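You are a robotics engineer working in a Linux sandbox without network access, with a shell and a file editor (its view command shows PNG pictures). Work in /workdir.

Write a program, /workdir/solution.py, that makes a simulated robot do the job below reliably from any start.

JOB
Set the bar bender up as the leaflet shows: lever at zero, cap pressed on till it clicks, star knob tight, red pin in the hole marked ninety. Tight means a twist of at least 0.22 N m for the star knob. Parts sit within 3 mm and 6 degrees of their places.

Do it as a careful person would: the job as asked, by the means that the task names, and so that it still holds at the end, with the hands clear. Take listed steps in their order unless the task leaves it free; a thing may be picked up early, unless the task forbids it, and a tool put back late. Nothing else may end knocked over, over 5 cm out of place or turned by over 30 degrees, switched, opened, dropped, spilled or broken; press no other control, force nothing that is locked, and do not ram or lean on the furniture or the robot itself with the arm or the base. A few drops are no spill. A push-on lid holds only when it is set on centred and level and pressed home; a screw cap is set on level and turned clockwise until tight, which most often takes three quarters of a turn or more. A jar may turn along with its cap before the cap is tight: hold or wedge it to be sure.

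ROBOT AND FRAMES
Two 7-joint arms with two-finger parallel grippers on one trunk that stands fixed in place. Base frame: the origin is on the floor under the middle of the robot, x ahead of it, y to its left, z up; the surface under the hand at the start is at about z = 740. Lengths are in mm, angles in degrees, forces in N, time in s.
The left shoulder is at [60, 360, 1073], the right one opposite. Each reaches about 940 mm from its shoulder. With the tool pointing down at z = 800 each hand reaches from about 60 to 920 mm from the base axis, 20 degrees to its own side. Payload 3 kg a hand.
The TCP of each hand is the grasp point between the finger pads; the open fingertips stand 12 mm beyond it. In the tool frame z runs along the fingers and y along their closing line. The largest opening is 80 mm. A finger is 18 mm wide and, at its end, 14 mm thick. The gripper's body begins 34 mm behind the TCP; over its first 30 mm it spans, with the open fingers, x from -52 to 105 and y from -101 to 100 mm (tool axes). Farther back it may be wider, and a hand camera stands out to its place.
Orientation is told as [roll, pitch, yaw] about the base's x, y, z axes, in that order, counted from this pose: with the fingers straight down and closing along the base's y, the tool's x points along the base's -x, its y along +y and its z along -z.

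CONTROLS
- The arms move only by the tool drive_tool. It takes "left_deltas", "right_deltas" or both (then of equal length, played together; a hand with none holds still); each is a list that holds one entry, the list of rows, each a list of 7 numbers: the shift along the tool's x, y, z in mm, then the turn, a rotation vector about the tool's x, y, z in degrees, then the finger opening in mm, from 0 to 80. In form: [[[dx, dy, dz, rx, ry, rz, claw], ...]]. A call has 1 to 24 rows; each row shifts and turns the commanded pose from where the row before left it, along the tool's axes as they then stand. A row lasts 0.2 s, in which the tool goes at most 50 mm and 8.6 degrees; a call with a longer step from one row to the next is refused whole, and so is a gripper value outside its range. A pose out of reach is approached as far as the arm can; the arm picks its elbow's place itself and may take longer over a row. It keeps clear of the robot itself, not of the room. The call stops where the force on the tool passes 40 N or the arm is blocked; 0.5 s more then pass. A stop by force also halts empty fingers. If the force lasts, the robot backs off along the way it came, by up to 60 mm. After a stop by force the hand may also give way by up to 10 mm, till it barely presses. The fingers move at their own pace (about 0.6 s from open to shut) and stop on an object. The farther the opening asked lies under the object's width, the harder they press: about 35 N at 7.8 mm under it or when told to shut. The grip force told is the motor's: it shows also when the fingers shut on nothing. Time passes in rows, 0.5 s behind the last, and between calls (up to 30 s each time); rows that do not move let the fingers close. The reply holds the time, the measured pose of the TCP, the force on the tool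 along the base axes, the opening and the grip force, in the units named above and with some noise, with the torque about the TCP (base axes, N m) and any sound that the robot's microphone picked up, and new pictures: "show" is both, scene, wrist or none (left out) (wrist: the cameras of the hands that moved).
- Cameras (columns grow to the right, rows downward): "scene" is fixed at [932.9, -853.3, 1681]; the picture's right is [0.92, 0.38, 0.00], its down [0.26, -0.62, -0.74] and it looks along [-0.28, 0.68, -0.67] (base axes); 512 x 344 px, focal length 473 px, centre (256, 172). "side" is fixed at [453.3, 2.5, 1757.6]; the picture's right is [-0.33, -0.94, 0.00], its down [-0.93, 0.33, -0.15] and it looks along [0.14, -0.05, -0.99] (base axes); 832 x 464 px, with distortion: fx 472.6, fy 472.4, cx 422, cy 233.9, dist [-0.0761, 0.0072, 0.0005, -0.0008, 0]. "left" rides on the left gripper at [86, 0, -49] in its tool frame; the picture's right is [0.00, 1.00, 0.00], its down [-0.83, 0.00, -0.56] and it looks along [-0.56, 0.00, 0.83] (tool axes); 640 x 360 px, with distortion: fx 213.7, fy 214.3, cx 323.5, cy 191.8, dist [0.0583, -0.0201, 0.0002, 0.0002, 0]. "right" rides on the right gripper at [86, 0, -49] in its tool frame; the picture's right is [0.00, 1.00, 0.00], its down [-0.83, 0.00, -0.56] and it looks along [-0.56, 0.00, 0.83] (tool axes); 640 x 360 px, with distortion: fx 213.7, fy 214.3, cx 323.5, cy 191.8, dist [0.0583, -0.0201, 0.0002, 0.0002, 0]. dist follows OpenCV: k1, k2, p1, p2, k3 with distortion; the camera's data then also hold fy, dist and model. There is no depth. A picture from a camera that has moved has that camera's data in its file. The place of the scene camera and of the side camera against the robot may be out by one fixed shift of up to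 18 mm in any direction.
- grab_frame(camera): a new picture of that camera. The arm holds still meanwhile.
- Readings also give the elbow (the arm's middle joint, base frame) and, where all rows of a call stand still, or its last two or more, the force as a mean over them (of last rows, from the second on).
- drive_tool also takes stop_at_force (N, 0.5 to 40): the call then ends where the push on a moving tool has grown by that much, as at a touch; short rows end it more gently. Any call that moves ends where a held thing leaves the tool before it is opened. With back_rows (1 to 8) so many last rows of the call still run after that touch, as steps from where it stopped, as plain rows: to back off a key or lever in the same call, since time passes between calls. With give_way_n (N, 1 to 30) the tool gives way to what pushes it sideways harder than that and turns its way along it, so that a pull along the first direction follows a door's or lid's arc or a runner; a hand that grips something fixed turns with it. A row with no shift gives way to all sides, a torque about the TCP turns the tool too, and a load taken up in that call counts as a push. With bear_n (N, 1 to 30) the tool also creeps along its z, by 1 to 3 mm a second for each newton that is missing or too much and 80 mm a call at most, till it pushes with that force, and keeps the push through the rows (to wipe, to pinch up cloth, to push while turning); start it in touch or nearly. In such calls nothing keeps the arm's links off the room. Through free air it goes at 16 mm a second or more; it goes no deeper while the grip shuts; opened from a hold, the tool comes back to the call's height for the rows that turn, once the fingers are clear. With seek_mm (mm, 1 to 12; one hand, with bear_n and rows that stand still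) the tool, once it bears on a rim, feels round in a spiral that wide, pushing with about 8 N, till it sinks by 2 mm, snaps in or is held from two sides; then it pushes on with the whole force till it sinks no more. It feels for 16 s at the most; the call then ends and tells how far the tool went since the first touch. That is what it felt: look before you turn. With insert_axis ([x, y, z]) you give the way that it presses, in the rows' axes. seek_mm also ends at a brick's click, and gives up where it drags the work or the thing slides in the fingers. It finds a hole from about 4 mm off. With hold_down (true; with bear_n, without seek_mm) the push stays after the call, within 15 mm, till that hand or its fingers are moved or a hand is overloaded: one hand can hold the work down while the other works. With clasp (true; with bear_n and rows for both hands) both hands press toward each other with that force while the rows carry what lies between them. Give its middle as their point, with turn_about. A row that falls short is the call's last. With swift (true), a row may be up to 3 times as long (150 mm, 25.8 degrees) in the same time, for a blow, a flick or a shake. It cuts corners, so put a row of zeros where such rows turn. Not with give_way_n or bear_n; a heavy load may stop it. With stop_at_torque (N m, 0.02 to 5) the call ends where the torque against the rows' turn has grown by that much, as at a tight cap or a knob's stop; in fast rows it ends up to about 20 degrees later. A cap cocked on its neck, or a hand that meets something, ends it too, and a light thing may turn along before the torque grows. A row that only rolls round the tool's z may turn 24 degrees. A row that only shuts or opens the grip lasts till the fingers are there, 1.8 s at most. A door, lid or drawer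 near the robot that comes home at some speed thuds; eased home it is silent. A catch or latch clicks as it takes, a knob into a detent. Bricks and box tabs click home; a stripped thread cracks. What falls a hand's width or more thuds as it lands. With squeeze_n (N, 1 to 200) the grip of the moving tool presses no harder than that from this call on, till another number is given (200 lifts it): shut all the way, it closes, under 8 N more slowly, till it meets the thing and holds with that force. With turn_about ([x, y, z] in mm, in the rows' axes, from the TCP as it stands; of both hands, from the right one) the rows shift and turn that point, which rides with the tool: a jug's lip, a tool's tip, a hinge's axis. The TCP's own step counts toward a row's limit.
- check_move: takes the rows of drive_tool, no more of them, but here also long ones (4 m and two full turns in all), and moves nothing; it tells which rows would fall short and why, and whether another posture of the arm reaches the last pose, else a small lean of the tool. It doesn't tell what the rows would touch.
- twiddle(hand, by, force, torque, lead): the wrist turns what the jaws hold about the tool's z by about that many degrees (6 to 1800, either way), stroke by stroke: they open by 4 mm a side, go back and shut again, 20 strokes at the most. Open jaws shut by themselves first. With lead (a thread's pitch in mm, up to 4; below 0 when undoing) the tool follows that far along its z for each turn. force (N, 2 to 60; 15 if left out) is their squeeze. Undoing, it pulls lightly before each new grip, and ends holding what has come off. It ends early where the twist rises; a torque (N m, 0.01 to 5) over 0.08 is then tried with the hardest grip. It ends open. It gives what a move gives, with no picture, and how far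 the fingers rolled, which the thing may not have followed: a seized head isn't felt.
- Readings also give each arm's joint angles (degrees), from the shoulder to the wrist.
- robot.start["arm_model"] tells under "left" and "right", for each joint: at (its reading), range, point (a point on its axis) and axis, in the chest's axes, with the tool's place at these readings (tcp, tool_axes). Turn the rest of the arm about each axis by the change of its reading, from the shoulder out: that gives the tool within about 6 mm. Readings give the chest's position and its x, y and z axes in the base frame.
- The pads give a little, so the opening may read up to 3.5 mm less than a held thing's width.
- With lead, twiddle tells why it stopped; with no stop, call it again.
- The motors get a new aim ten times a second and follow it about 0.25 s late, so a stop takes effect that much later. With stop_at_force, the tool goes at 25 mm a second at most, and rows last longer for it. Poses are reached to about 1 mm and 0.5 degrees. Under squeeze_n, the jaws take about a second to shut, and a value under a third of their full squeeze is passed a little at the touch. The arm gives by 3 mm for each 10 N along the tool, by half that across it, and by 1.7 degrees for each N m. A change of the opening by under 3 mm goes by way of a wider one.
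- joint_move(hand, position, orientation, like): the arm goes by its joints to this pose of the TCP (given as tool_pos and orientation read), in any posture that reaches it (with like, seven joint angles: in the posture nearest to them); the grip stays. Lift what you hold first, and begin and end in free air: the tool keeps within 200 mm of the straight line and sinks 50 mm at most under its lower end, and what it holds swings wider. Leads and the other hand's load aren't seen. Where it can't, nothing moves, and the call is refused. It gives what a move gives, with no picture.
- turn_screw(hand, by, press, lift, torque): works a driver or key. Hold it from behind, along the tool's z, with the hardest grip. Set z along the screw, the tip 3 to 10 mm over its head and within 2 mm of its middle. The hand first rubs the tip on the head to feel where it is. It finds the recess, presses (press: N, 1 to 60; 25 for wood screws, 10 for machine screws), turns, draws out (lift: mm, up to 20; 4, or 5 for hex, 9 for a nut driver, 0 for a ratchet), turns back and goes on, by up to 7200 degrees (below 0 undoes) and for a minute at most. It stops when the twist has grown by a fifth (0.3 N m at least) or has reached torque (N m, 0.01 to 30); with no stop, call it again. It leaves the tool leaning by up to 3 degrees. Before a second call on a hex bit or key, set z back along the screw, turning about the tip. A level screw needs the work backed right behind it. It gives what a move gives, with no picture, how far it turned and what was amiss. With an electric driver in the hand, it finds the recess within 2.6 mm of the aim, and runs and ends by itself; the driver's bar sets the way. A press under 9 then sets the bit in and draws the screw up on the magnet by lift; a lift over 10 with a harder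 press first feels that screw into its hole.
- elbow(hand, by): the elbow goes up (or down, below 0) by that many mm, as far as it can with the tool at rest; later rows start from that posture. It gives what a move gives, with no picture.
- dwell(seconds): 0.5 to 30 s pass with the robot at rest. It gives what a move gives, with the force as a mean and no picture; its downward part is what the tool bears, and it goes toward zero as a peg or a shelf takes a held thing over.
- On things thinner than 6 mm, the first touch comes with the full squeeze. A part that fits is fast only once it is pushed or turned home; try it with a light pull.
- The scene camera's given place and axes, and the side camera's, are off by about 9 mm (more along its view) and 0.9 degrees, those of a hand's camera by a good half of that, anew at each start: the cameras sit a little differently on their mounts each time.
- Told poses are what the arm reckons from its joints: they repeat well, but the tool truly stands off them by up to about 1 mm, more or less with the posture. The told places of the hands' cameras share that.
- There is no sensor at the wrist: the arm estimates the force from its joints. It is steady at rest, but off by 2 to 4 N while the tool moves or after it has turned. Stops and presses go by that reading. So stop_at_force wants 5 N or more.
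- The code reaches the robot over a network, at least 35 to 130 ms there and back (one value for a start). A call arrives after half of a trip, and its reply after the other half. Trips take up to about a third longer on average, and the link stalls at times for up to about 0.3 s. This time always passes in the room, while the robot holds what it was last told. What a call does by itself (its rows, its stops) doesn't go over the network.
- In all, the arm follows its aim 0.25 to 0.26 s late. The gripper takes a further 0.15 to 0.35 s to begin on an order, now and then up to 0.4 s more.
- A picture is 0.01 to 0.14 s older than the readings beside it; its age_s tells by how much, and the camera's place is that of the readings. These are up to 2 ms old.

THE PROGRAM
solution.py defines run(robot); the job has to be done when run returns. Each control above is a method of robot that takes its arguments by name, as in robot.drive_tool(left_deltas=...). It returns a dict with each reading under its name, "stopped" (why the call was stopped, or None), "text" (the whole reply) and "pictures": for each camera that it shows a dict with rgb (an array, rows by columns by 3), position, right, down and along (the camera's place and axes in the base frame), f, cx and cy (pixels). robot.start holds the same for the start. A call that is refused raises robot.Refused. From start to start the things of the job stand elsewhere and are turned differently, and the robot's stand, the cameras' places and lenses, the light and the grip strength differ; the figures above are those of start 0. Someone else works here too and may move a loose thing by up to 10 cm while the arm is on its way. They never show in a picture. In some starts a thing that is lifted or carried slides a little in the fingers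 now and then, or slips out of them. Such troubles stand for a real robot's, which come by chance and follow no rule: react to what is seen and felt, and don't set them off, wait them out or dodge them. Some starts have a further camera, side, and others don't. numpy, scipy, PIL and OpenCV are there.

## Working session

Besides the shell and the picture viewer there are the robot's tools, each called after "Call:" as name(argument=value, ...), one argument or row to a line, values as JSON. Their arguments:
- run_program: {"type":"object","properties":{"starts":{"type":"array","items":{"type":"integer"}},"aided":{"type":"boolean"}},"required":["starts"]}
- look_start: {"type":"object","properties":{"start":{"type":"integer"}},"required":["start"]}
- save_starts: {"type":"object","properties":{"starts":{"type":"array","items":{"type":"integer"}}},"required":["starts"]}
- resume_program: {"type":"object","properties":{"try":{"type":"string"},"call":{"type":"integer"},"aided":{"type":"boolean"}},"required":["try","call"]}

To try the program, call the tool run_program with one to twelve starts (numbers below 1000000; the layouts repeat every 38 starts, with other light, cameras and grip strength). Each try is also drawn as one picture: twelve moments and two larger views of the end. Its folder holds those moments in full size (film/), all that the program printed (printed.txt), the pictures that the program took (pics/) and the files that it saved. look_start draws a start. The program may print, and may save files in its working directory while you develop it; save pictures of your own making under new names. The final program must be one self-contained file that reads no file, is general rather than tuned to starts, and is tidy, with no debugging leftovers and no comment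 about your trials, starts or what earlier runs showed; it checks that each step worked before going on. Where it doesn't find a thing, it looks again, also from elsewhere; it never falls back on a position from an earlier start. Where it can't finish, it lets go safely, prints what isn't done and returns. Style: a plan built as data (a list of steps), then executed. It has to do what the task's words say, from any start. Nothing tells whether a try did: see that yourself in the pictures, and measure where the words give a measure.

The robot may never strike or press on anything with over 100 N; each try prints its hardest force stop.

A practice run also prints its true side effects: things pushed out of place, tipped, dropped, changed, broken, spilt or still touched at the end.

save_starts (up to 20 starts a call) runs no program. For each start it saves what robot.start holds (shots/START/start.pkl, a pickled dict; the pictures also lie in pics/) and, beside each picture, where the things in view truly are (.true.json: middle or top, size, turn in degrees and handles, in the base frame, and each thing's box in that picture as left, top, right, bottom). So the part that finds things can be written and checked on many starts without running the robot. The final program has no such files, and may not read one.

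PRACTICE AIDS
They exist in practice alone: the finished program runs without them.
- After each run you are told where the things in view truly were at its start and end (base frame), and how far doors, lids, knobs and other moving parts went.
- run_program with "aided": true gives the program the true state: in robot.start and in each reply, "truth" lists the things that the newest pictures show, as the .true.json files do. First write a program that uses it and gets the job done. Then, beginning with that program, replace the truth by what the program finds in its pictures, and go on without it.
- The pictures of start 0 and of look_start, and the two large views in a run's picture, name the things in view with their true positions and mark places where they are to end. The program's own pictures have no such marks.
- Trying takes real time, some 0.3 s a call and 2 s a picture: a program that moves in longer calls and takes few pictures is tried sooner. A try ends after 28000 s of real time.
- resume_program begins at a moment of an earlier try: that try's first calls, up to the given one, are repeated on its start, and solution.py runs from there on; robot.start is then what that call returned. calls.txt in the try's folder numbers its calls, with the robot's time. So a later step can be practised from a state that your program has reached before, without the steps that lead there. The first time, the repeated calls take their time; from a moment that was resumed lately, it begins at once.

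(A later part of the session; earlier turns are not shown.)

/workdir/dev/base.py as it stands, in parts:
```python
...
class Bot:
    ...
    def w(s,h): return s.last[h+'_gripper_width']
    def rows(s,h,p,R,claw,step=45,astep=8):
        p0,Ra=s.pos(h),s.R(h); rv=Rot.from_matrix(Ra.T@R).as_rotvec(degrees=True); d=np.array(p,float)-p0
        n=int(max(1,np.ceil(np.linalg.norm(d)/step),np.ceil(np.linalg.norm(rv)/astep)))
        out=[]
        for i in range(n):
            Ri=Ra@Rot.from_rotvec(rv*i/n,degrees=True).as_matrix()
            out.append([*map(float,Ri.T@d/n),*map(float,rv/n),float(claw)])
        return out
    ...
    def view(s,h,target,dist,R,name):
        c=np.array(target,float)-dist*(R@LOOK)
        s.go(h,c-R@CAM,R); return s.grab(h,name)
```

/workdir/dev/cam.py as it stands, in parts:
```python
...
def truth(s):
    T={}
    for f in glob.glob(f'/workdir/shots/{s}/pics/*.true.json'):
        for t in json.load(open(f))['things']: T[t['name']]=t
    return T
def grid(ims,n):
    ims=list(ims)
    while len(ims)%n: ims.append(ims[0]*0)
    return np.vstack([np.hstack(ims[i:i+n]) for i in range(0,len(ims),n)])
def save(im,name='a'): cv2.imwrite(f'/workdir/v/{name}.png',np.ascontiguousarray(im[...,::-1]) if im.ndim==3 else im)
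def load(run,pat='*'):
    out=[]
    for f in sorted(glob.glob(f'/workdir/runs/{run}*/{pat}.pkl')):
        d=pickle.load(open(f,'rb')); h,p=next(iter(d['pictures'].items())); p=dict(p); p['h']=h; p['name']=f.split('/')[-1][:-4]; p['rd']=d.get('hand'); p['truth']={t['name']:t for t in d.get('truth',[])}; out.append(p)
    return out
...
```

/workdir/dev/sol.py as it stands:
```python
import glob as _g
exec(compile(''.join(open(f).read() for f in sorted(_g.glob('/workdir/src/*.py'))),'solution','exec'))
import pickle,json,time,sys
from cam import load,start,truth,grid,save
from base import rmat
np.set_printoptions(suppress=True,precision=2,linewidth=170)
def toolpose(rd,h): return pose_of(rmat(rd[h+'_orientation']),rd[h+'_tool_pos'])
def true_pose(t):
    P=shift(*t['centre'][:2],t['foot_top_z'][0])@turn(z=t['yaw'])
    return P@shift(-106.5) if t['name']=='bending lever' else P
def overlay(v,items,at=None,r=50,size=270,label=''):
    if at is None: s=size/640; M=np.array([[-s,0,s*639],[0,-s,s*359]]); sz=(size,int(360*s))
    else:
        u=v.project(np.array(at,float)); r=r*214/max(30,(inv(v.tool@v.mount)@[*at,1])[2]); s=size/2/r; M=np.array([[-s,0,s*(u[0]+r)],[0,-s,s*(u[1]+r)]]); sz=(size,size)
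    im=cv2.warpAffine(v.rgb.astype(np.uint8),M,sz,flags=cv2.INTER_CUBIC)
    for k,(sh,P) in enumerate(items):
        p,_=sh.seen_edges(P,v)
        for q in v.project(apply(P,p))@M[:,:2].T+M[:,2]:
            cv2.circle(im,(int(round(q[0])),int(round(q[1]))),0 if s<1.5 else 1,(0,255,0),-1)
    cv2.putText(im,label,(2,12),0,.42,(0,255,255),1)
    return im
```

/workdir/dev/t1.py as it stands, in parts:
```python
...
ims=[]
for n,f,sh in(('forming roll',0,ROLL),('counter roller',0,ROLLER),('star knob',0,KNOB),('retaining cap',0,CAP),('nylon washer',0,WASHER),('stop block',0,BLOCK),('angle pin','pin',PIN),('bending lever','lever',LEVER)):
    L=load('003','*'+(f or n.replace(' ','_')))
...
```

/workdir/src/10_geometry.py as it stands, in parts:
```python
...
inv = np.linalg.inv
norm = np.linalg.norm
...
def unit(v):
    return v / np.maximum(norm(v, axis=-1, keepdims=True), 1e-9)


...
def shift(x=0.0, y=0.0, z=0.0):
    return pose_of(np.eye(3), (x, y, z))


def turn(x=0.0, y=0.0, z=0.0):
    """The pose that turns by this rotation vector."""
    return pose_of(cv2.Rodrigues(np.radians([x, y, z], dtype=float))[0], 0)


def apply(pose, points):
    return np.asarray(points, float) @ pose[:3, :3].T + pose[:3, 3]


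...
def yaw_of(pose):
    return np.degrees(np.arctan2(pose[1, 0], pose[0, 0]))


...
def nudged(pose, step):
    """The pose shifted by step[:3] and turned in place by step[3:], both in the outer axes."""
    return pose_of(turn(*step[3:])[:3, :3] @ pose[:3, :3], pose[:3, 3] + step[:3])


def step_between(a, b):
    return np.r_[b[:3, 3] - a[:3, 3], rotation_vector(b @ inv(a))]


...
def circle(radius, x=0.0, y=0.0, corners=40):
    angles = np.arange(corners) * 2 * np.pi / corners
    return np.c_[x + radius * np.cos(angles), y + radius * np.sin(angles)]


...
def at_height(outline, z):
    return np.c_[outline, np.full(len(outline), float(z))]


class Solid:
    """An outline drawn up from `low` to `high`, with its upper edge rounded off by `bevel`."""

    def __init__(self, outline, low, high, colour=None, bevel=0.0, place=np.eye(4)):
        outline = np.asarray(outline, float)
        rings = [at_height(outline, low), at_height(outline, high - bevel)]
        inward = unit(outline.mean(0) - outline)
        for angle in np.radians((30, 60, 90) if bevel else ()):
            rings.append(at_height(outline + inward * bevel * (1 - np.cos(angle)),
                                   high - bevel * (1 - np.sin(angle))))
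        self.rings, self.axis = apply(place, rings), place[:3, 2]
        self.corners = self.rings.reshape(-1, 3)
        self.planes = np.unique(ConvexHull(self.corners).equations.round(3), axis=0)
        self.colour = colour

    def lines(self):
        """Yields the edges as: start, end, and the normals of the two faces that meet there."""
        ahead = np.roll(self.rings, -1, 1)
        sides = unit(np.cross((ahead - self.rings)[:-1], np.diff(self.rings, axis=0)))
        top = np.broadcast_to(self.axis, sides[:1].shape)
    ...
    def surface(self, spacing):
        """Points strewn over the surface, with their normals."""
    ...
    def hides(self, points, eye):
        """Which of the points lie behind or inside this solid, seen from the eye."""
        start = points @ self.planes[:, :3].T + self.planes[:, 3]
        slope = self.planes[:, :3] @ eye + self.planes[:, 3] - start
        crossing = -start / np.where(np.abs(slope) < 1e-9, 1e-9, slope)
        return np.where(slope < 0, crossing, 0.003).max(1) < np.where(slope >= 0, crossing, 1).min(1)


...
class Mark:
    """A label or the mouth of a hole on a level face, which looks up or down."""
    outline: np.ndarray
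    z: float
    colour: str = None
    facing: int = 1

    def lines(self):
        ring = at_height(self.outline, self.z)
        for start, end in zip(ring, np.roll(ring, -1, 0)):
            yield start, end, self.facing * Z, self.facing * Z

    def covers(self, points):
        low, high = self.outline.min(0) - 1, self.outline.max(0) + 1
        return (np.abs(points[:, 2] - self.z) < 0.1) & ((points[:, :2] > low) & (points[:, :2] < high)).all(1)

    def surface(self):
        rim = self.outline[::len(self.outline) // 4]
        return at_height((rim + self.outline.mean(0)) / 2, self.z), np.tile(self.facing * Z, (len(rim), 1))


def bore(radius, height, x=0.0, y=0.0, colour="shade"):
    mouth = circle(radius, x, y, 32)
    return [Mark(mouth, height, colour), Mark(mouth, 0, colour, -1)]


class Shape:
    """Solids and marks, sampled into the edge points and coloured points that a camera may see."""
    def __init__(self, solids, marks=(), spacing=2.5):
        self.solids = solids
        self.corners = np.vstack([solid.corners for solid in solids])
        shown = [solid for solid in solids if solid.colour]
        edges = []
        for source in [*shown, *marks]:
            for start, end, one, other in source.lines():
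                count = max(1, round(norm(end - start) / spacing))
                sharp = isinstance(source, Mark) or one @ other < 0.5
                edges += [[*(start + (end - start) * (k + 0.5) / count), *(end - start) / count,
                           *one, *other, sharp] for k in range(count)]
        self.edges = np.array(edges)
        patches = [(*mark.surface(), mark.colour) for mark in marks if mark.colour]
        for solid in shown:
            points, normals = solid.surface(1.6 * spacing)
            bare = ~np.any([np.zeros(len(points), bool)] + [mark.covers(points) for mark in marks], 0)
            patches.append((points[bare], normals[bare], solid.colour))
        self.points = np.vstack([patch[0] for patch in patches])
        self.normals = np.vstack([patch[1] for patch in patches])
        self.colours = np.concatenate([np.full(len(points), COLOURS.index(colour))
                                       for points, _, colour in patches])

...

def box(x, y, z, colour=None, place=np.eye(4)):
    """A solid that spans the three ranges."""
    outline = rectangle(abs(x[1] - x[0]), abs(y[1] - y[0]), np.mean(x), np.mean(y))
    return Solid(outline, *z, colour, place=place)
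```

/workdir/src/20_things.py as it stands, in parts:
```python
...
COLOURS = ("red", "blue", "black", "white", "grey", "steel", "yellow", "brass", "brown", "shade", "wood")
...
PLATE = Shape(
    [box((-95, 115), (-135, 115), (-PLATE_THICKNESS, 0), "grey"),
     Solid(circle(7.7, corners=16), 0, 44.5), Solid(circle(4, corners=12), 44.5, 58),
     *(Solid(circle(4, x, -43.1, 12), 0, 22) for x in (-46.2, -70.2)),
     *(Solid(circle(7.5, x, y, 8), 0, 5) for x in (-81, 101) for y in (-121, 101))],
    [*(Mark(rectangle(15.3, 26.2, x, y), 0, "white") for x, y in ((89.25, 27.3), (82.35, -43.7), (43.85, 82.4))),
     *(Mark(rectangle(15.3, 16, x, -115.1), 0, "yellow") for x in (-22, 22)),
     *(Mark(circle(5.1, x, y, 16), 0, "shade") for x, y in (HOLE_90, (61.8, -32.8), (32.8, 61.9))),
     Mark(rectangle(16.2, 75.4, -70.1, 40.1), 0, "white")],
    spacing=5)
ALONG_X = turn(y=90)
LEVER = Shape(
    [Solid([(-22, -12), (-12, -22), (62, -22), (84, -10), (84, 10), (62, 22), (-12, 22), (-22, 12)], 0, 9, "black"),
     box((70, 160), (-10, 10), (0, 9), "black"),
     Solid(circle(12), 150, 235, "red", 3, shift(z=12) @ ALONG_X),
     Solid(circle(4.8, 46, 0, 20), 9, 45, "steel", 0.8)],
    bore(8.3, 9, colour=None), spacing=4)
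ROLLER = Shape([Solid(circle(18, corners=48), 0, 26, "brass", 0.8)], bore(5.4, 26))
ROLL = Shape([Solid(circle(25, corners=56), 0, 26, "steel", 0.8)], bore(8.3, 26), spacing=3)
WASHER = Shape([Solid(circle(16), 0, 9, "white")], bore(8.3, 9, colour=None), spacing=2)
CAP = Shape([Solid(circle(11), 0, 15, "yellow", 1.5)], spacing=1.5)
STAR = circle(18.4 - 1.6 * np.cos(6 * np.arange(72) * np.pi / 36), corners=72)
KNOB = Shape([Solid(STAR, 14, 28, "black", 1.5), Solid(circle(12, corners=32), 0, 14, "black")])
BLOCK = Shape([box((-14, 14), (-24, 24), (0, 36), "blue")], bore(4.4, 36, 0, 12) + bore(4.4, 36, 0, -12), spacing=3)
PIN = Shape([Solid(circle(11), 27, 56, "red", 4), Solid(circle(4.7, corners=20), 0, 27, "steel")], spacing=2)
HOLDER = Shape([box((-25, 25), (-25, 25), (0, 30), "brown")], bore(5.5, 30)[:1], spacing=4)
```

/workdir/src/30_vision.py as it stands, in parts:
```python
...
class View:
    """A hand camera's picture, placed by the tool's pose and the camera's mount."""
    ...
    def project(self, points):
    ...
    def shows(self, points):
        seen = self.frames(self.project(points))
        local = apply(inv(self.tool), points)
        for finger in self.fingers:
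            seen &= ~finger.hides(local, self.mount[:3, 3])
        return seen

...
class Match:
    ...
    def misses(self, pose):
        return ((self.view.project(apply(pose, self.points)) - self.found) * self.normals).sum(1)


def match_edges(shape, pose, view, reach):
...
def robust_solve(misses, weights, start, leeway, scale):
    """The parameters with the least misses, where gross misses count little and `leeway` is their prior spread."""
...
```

View /workdir/v/a.png

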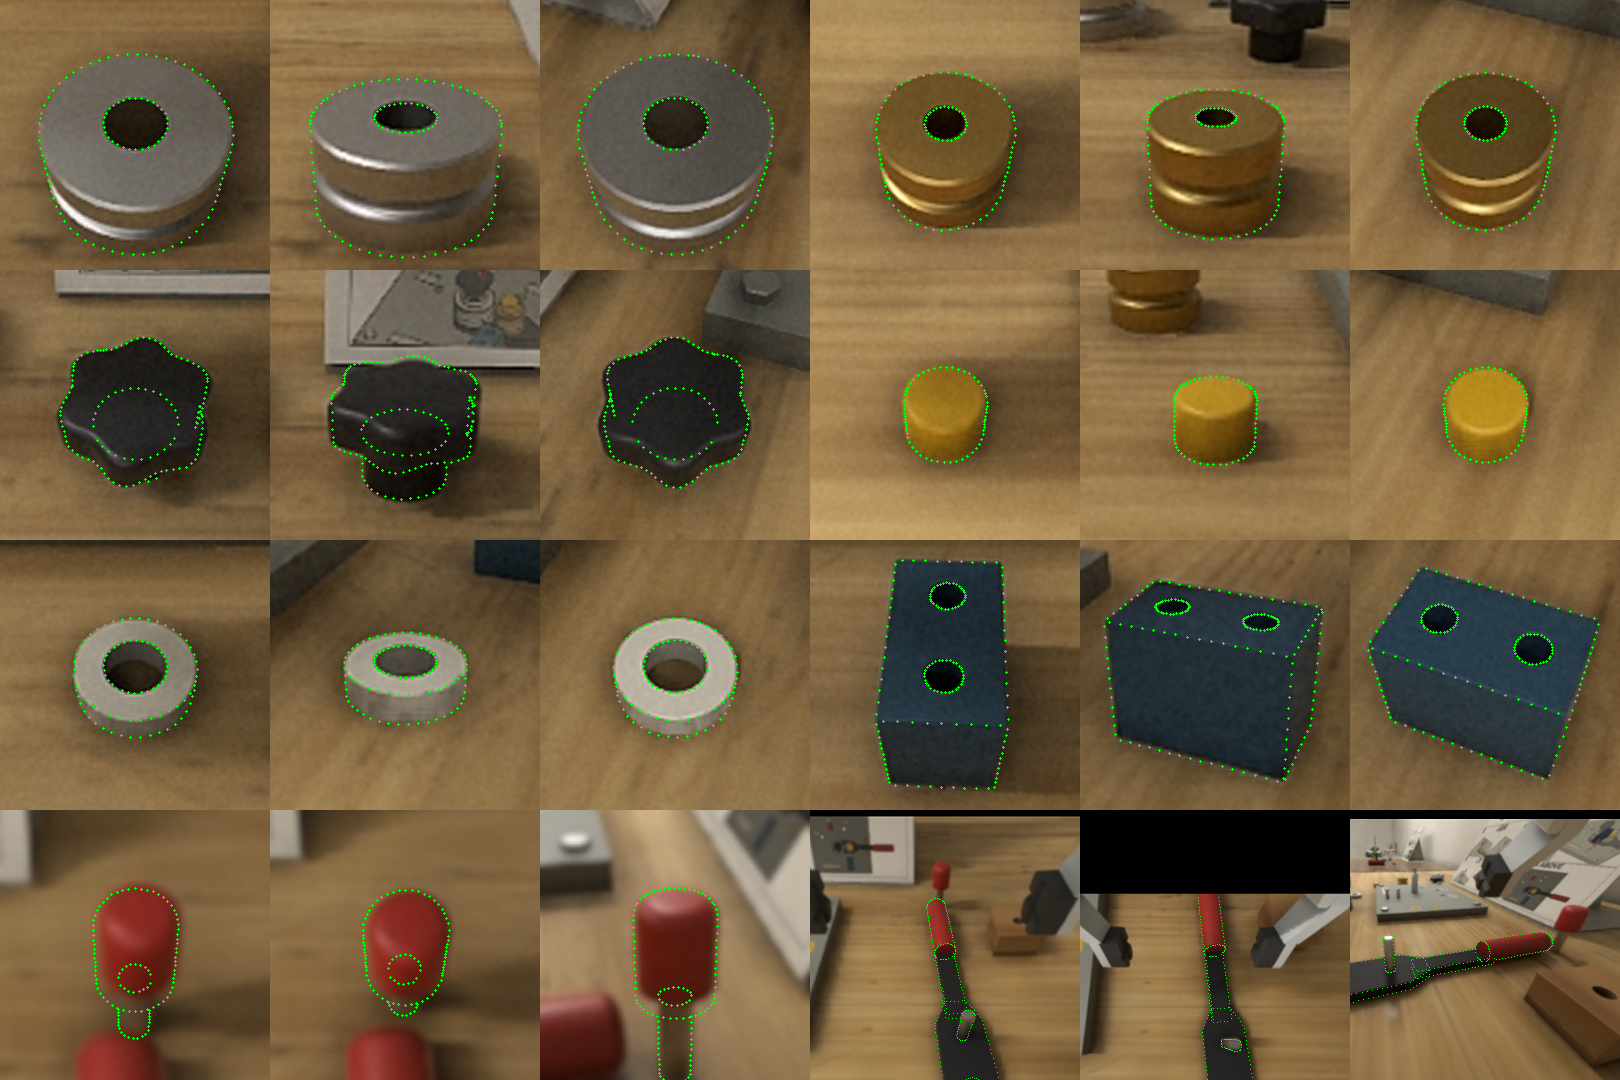

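```bash
cd /workdir/src; python3 - <<'E'
s=open('10_geometry.py').read()
a=s.index('class Solid:');b=s.index('        self.rings, self.axis')
s=s[:a]+'''class Solid:
    """An outline drawn up from `low` to `high`, with its lower and upper edges rounded off by `bevels`."""

    def __init__(self, outline, low, high, colour=None, bevels=(0, 0), place=np.eye(4)):
        outline = np.asarray(outline, float)
        inward = unit(outline.mean(0) - outline)
        rings = []
        for z, bevel, way in ((low, bevels[0], -1), (high, bevels[1], 1)):
            for angle in np.radians((0, 30, 60, 90) if bevel else (0,))[::way]:
                rings.append(at_height(outline + inward * bevel * (1 - np.cos(angle)),
                                       z - way * bevel * (1 - np.sin(angle))))
'''+s[b:]
s=s.replace('''        start = points @ self.planes[:, :3].T + self.planes[:, 3]
        slope = self.planes[:, :3] @ eye + self.planes[:, 3] - start
''','''        start = points @ self.planes[:, :3].T + self.planes[:, 3] - 0.1
        slope = (eye - points) @ self.planes[:, :3].T
''').replace("crossing, 0.003)","crossing, 0)")
a=s.index('        shown = [solid');b=s.index('def box(')
s=s[:a]+'''        shown = [(index, solid) for index, solid in enumerate(solids) if solid.colour]
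        edges, spots = [], []
        for owner, source in shown + [(0, mark) for mark in marks]:
            for start, end, one, other in source.lines():
                count = max(1, round(norm(end - start) / spacing))
                sharp = isinstance(source, Mark) or one @ other < 0.5
                edges += [[*(start + (end - start) * (k + 0.5) / count), *(end - start) / count,
                           *one, *other, sharp, owner] for k in range(count)]
            if source.colour:
                points, normals = source.surface(1.6 * spacing)
                covers = [mark.covers(points) for mark in marks if mark is not source]
                bare = ~np.any([np.zeros(len(points), bool), *covers], 0)
                spots += [[*point, *normal, COLOURS.index(source.colour), owner]
                          for point, normal in zip(points[bare], normals[bare])]
        self.edges, self.spots = np.array(edges), np.array(spots)

    def _unhidden(self, rows, pose, view):
        eye = apply(inv(pose), view.eye)
        seen = view.shows(apply(pose, rows[:, :3]))
        for index, solid in enumerate(self.solids):
            others = rows[:, -1] != index
            seen[others] &= ~solid.hides(rows[others, :3], eye)
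        return rows[seen]

    def seen_edges(self, pose, view):
        """Middles and spans, in the shape's own frame, of the bits of edge that the view shows."""
        sight = unit(apply(inv(pose), view.eye) - self.edges[:, :3])
        one, other = ((sight * self.edges[:, k:k + 3]).sum(1) for k in (6, 9))
        outline = (one > 0) != (other > 0)
        crease = (self.edges[:, 12] > 0) & (np.minimum(one, other) > 0.15)
        edges = self._unhidden(self.edges[outline | crease], pose, view)
        return edges[:, :3], edges[:, 3:6]

    def seen_spots(self, pose, view):
        """The points that the view shows, their colours, and which share they are of those facing it."""
        sight = unit(apply(inv(pose), view.eye) - self.spots[:, :3])
        facing = self.spots[(sight * self.spots[:, 3:6]).sum(1) > 0.3]
        spots = self._unhidden(facing, pose, view)
        return spots[:, :3], spots[:, 6].astype(int), len(spots) / max(1, len(facing))


'''+s[b:]
s=s.replace('''    def surface(self):
        rim''','''    def surface(self, _spacing):
        rim''').replace("on a level face, which","on a level face of a shape's first solid, which")
open('10_geometry.py','w').write(s)
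s=open('20_things.py').read()
s=s.replace('"red", 3,','"red", (3, 3),').replace('"steel", 0.8)],\n','"steel", (0, 0.8))],\n').replace('"brass", 0.8','"brass", (1, 1)').replace('"steel", 0.8','"steel", (1, 1)').replace('"yellow", 1.5','"yellow", (0, 1.5)').replace('"black", 1.5','"black", (1.5, 1.5)').replace('"red", 4','"red", (4, 4)')
s=s.replace('x, y), 0, "white")','x, y), 0.4, "white")').replace('-115.1), 0,','-115.1), 0.4,').replace('40.1), 0,','40.1), 0.4,')
open('20_things.py','w').write(s)
s=open('10_geometry.py').read().replace("self.z) < 0.1)","self.z) < 0.5)");open('10_geometry.py','w').write(s)
E
cd ../dev; cat > t2.py <<'E'
from sol import *
from scipy.optimize import minimize
def calib(vs,P0):
    x=np.zeros(12)
    def setm(x):
        for v in vs: v.mount=CAMERA_MOUNT@shift(*x[6:9])@turn(*x[9:])
        return nudged(P0,x[:6])
    for reach in(10,6,3,2,2):
        P=setm(x);M=[match_edges(PLATE,P,v,reach) for v in vs]
        def f(x):
            P=setm(x);return np.concatenate([m.misses(P) for m in M])
        x=robust_solve(f,np.concatenate([m.weights for m in M]),x,[20,20,5,0,0,5,5,5,5,1,1,1],reach/2)
    P=setm(x);print(P[:3,3],yaw_of(P),x[6:],np.median(abs(f(x))))
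    print(np.array([step_between(P,fit(PLATE,P,[v],[3,3,3,0,0,1],(2,2)))[[0,1,2,5]] for v in vs]).T)
    return vs[0].mount
MT={}
for h in('left','right'):
    MT[h]=calib([View(p,toolpose(p['rd'],h),CAMERA_MOUNT,80) for p in load('003','*plate') if p['h']==h],shift(705,-20,756))
def V(p): return View(p,toolpose(p['rd'],p['h']),MT[p['h']],80)
th=np.arange(72)*np.pi/36
F={'forming roll':(lambda g:Shape([Solid(circle(g[0],corners=56),0,g[1],"steel",(g[2],g[2]))],bore(g[3],g[1]),3),[25,26,1,8.3]),
'counter roller':(lambda g:Shape([Solid(circle(g[0],corners=48),0,g[1],"steel",(g[2],g[2]))],bore(g[3],g[1])),[18,26,1,5.4]),
'star knob':(lambda g:Shape([Solid(circle(g[0]-g[1]*np.cos(6*th)+g[7]*np.cos(12*th),corners=72),g[2],g[3],"black",(g[4],g[5])),Solid(circle(g[6],corners=32),0,g[2],"black")]),[18.4,1.6,14,28,1.5,1.5,11,0]),
'retaining cap':(lambda g:Shape([Solid(circle(g[0]),0,g[1],"yellow",(0,g[2]))],spacing=1.5),[11,15,1.5]),
'nylon washer':(lambda g:Shape([Solid(circle(g[0]),0,g[1],"white")],bore(g[2],g[1]),2),[16,9,8.3]),
'stop block':(lambda g:Shape([box((-g[0],g[0]),(-g[1],g[1]),(0,g[2]),"blue")],bore(g[3],g[2],0,g[4])+bore(g[3],g[2],0,-g[4]),3),[14,24,36,4.4,12]),
'angle pin':(lambda g:Shape([Solid(circle(g[0]),g[1],g[2],"red",(g[3],g[4])),Solid(circle(g[5],corners=20),0,g[1],"steel")],spacing=2),[11,27,56,3,4,4.7]),
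'bending lever':(lambda g:Shape([Solid([(-22,-12),(-12,-22),(g[0],-22),(g[1],-g[2]),(g[1],g[2]),(g[0],22),(-12,22),(-22,12)],0,g[3],"black"),box((70,160),(-g[2],g[2]),(0,g[3]),"black"),Solid(circle(g[4]),g[5],235,"red",(g[6],g[7]),shift(z=g[8])@ALONG_X),Solid(circle(g[9],g[10],0,20),g[3],g[11],"steel",(0,.8))],bore(g[12],g[3]),4),[62,84,10,9,12,150,2,3,12,4.8,46,45,8.3])}
for n,(mk,g0) in F.items():
    f={'angle pin':'pin','bending lever':'lever'}.get(n,n.replace(' ','_'));L=load('003','*'+f)
    if f=='lever':L=L[1:]
    vs=[V(p) for p in L];P=true_pose(L[0]['truth'][n]);g=np.array(g0,float)
    def cost(g,P):
        sh=mk(g);P=fit(sh,P,vs,[3,3,0,0,0,3],(3,));M=[m for m in(match_edges(sh,P,v,3) for v in vs) if m]
        r=np.concatenate([m.misses(P) for m in M]);w=np.concatenate([m.weights for m in M]);return (w*np.log1p((r/.7)**2)).sum()/w.sum(),P
    P=fit(mk(g),P,vs,[3,3,0,0,0,3]);c,P=cost(g,P);c0=c
    for st in(.8,.8,.4,.4,.2,.2,.1):
        for i in range(len(g)):
            for s in(st,-st):
                h=g.copy();h[i]+=s
                if h[i]<=.01 and g0[i]>0:continue
                c2,P2=cost(h,P)
                if c2<c-1e-3:c,P,g=c2,P2,h;break
    print(n,g,round(c0,3),round(c,3))
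E
time python3 t2.py
```

```text
[705.08 -19.54 755.81] -0.06645288536661594 [ 1.15  2.15  4.63 -0.22  0.41 -0.19] 0.15844805393824557
[[ 0.02  0.06  0.47 -0.02 -0.03 -0.11 -0.02  0.07  0.03 -0.25  0.06]
 [-0.27 -0.09  0.32 -0.45  0.07 -0.13  0.04  0.02  0.03 -0.16  0.15]
 [-0.28  0.11  0.03  0.05  0.12  0.18 -0.08 -0.15 -0.   -0.01 -0.47]
 [ 0.02 -0.02  0.06 -0.03 -0.06 -0.01  0.04  0.08  0.02 -0.   -0.03]]
[705.15 -20.1  756.21] -0.0069879502134881115 [ 2.6   4.1  -1.99 -0.09 -0.22 -0.11] 0.28072650620332273
[[-0.17  0.01  0.54  0.05 -0.07  0.11  0.17  0.29  0.04 -0.43 -0.23]
 [-0.18  0.02 -0.01  0.35  0.58 -0.16 -0.18 -0.13 -0.1   0.1  -0.11]
 [ 0.27  0.3  -0.28 -0.2  -0.21 -0.05  0.11 -0.06  0.05 -0.08  0.25]
 [-0.01 -0.04  0.03  0.04  0.03 -0.02 -0.03 -0.11  0.02 -0.01  0.03]]
forming roll [25.  26.3  1.7  8.3] 0.38 0.327
counter roller [18.  25.6  1.   5.4] 0.311 0.274
star knob [19.7  1.7 15.7 27.6  1.5  1.6 11.8  0.1] 1.206 0.244
retaining cap [10.7 14.5  1. ] 0.495 0.269
nylon washer [16.   8.6  8.3] 0.257 0.206
stop block [14.  23.8 35.4  4.3 12. ] 0.404 0.238
angle pin [10.2 28.6 55.6  3.6  3.8  4.5] 1.125 0.335
bending lever [ 61.6  84.8   9.6   9.6  12.  151.4   2.    5.   12.    5.2  46.8  44.6   8.1] 0.625 0.483
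real	0m38.689s
user	0m36.378s
sys	0m0.212s
```

```bash
cd /workdir/src; python3 - <<'E'
s=open('20_things.py').read()
a=s.index('ALONG_X')
s=s[:a]+'''LEVER = Shape(
    [Solid([(-22, -12), (-12, -22), (62, -22), (85, -10), (85, 10), (62, 22), (-12, 22), (-22, 12)], 0, 10, "black"),
     box((70, 160), (-10, 10), (0, 10), "black"),
     Solid(circle(12), 151, 235, "red", (2, 4), shift(z=12) @ turn(y=90)),
     Solid(circle(5, 46.5, 0, 20), 10, 45, "steel", (0, 0.8))],
    bore(8.3, 10, colour=None), spacing=4)
ROLLER = Shape([Solid(circle(18, corners=48), 0, 26, "brass", (1, 1))], bore(5.4, 26))
ROLL = Shape([Solid(circle(25, corners=56), 0, 26, "steel", (1.2, 1.2))], bore(8.3, 26), spacing=3)
WASHER = Shape([Solid(circle(16), 0, 9, "white")], bore(8.3, 9, colour=None), spacing=2)
CAP = Shape([Solid(circle(10.8), 0, 14.8, "yellow", (0, 1.2))], spacing=1.5)
STAR = circle(19.7 - 1.7 * np.cos(6 * np.arange(72) * np.pi / 36), corners=72)
KNOB = Shape([Solid(STAR, 16, 28, "black", (1.5, 1.5)), Solid(circle(11.8, corners=32), 0, 16, "black")])
BLOCK = Shape([box((-14, 14), (-24, 24), (0, 36), "blue")], bore(4.4, 36, 0, 12) + bore(4.4, 36, 0, -12), spacing=3)
PIN = Shape([Solid(circle(10.5), 29, 56, "red", (3.6, 4)), Solid(circle(4.6, corners=20), 0, 29, "steel")], spacing=2)
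HOLDER = Shape([box((-25, 25), (-25, 25), (0, 30), "brown")], bore(5.5, 30)[:1], spacing=4)


'''
open('20_things.py','w').write(s)
E
cd ../dev; cat >> sol.py <<'E'
SH={'forming roll':ROLL,'counter roller':ROLLER,'star knob':KNOB,'retaining cap':CAP,'nylon washer':WASHER,'stop block':BLOCK,'angle pin':PIN,'bending lever':LEVER,'pin block':HOLDER}
E
cat > t3.py <<'E'
from sol import *
from collections import defaultdict
D=defaultdict(list);ims=[]
for s in range(20):
    d=start(s);T=truth(s)
    for h in('left','right'):
        v=View(d['pictures'][h],toolpose(d,h),CAMERA_MOUNT,80)
        lg=np.log(cv2.GaussianBlur(v.rgb,(0,0),.8)+8);F=np.dstack([lg[...,1],lg[...,0]-lg[...,1],lg[...,2]-lg[...,1]])
        def at(P):
            u=v.project(P).round().astype(int);return F[u[:,1],u[:,0]]
        G=np.array([[x,y,740] for x in range(400,850,10) for y in range(-500,500,10)],float);G=G[v.shows(G)];w=at(G);ref=np.median(w[w[:,2]<np.percentile(w[:,2],60)],0);D['ref'].append(ref[None]);D['wood'].append(w-ref)
        items=[(n,SH[n],true_pose(t)) for n,t in T.items() if n in SH]
        if 'pin block' in T and s!=15: items.append(('plate',PLATE,shift(T['pin block']['centre'][0]-50,T['pin block']['centre'][1]+350,756)))
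        for n,sh,P in items:
            if sh.seen_spots(P,v)[2]<(.85 if n=='plate' else .6) or abs(P[1,3]-v.eye[1])>300:continue
            P=fit(sh,P,[v],[10,10,0,0,0,1],(5,4,3,2));p,c,_=sh.seen_spots(P,v)
            for k in set(c):
                m=c==k
                if n in('forming roll','counter roller','nylon washer','pin block'): m&=p[:,2]>p[:,2].max()-.1
                if m.any(): D[n+':'+COLOURS[k]].append(np.median(at(apply(P,p[m]))-ref,0)[None])
        if h==('left' if s%2 else 'right'): ims.append(cv2.resize(d['pictures'][h]['rgb'][::-1,::-1],(416,234),interpolation=cv2.INTER_AREA))
for k,v in sorted(D.items()):
    v=np.vstack(v);print(f'{k:24}',len(v),*np.percentile(v,[3,15,50,85,97],axis=0).T)
save(grid(ims,4))
E
python3 t3.py
```

```text
angle pin:red            20 [-0.96 -0.89 -0.81 -0.73 -0.7 ] [0.58 0.64 0.72 0.77 0.79] [0.01 0.05 0.08 0.11 0.13]
angle pin:steel          20 [-0.61 -0.52 -0.42 -0.32 -0.22] [-0.01 -0.    0.03  0.04  0.07] [-0.    0.    0.04  0.06  0.07]
bending lever:black      21 [-1.16 -1.09 -1.   -0.86 -0.65] [-0.19 -0.19 -0.18 -0.16 -0.11] [0.24 0.34 0.36 0.39 0.4 ]
bending lever:red        21 [-0.94 -0.88 -0.83 -0.7  -0.42] [0.4  0.63 0.7  0.75 0.81] [0.11 0.18 0.2  0.21 0.22]
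bending lever:steel      21 [-0.91 -0.81 -0.58 -0.34  0.02] [-0.19 -0.17 -0.15 -0.12 -0.11] [0.26 0.28 0.32 0.35 0.38]
counter roller:brass     22 [-0.55 -0.32 -0.11  0.28  0.53] [-0.15 -0.02  0.02  0.03  0.04] [-0.23 -0.2  -0.16 -0.06  0.2 ]
counter roller:shade     22 [-1.67 -1.39 -1.06 -0.15  0.28] [-0.1   0.    0.13  0.2   0.24] [-0.6  -0.53 -0.38 -0.18  0.12]
forming roll:shade       22 [-1.55 -1.23 -1.05 -0.41  0.3 ] [-0.19 -0.17 -0.13 -0.06 -0.01] [0.12 0.19 0.27 0.36 0.38]
forming roll:steel       22 [-0.26 -0.18  0.12  0.58  0.65] [-0.22 -0.2  -0.17 -0.16 -0.14] [0.31 0.33 0.36 0.41 0.44]
nylon washer:white       23 [-0.08  0.15  0.45  0.5   0.59] [-0.18 -0.17 -0.16 -0.14 -0.06] [0.16 0.27 0.31 0.33 0.36]
pin block:brown          19 [-0.28 -0.19 -0.12 -0.09 -0.09] [0.06 0.06 0.07 0.08 0.08] [-0.03 -0.02 -0.01 -0.    0.  ]
pin block:shade          19 [-1.37 -1.23 -1.02 -0.69 -0.43] [0.1  0.13 0.16 0.22 0.25] [-0.33 -0.26 -0.2  -0.14 -0.06]
plate:grey               31 [-0.15 -0.05  0.01  0.16  0.2 ] [-0.21 -0.21 -0.2  -0.19 -0.19] [0.3  0.31 0.32 0.34 0.35]
plate:shade              31 [-0.98 -0.76 -0.53 -0.26  0.03] [-0.23 -0.22 -0.2  -0.19 -0.18] [0.28 0.3  0.31 0.33 0.34]
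plate:white              31 [0.09 0.16 0.26 0.38 0.41] [-0.2  -0.19 -0.19 -0.18 -0.17] [0.32 0.33 0.34 0.35 0.37]
plate:yellow             31 [-0.26 -0.02  0.05  0.2   0.24] [-0.13 -0.06 -0.04 -0.01  0.  ] [-0.43 -0.34 -0.26 -0.11  0.1 ]
ref                      40 [4.67 4.78 4.85 4.98 5.06] [0.15 0.18 0.2  0.22 0.25] [-0.47 -0.44 -0.4  -0.37 -0.34]
retaining cap:yellow     19 [-0.    0.13  0.21  0.29  0.33] [-0.01  0.    0.02  0.03  0.04] [-0.73 -0.7  -0.48 -0.33 -0.3 ]
star knob:black          19 [-1.01 -0.92 -0.79 -0.61 -0.56] [-0.16 -0.15 -0.11 -0.1  -0.08] [0.22 0.23 0.28 0.33 0.35]
stop block:blue          20 [-0.87 -0.7  -0.54 -0.48 -0.38] [-0.55 -0.53 -0.46 -0.35 -0.29] [0.4  0.47 0.53 0.58 0.59]
stop block:shade         20 [-1.68 -1.47 -1.29 -0.96 -0.62] [-0.68 -0.67 -0.61 -0.48 -0.35] [0.47 0.55 0.61 0.65 0.67]
wood                     138214 [-0.82 -0.23  0.05  0.29  0.43] [-0.21 -0.18 -0.02  0.02  0.06] [-0.06 -0.02  0.03  0.31  0.36]
```

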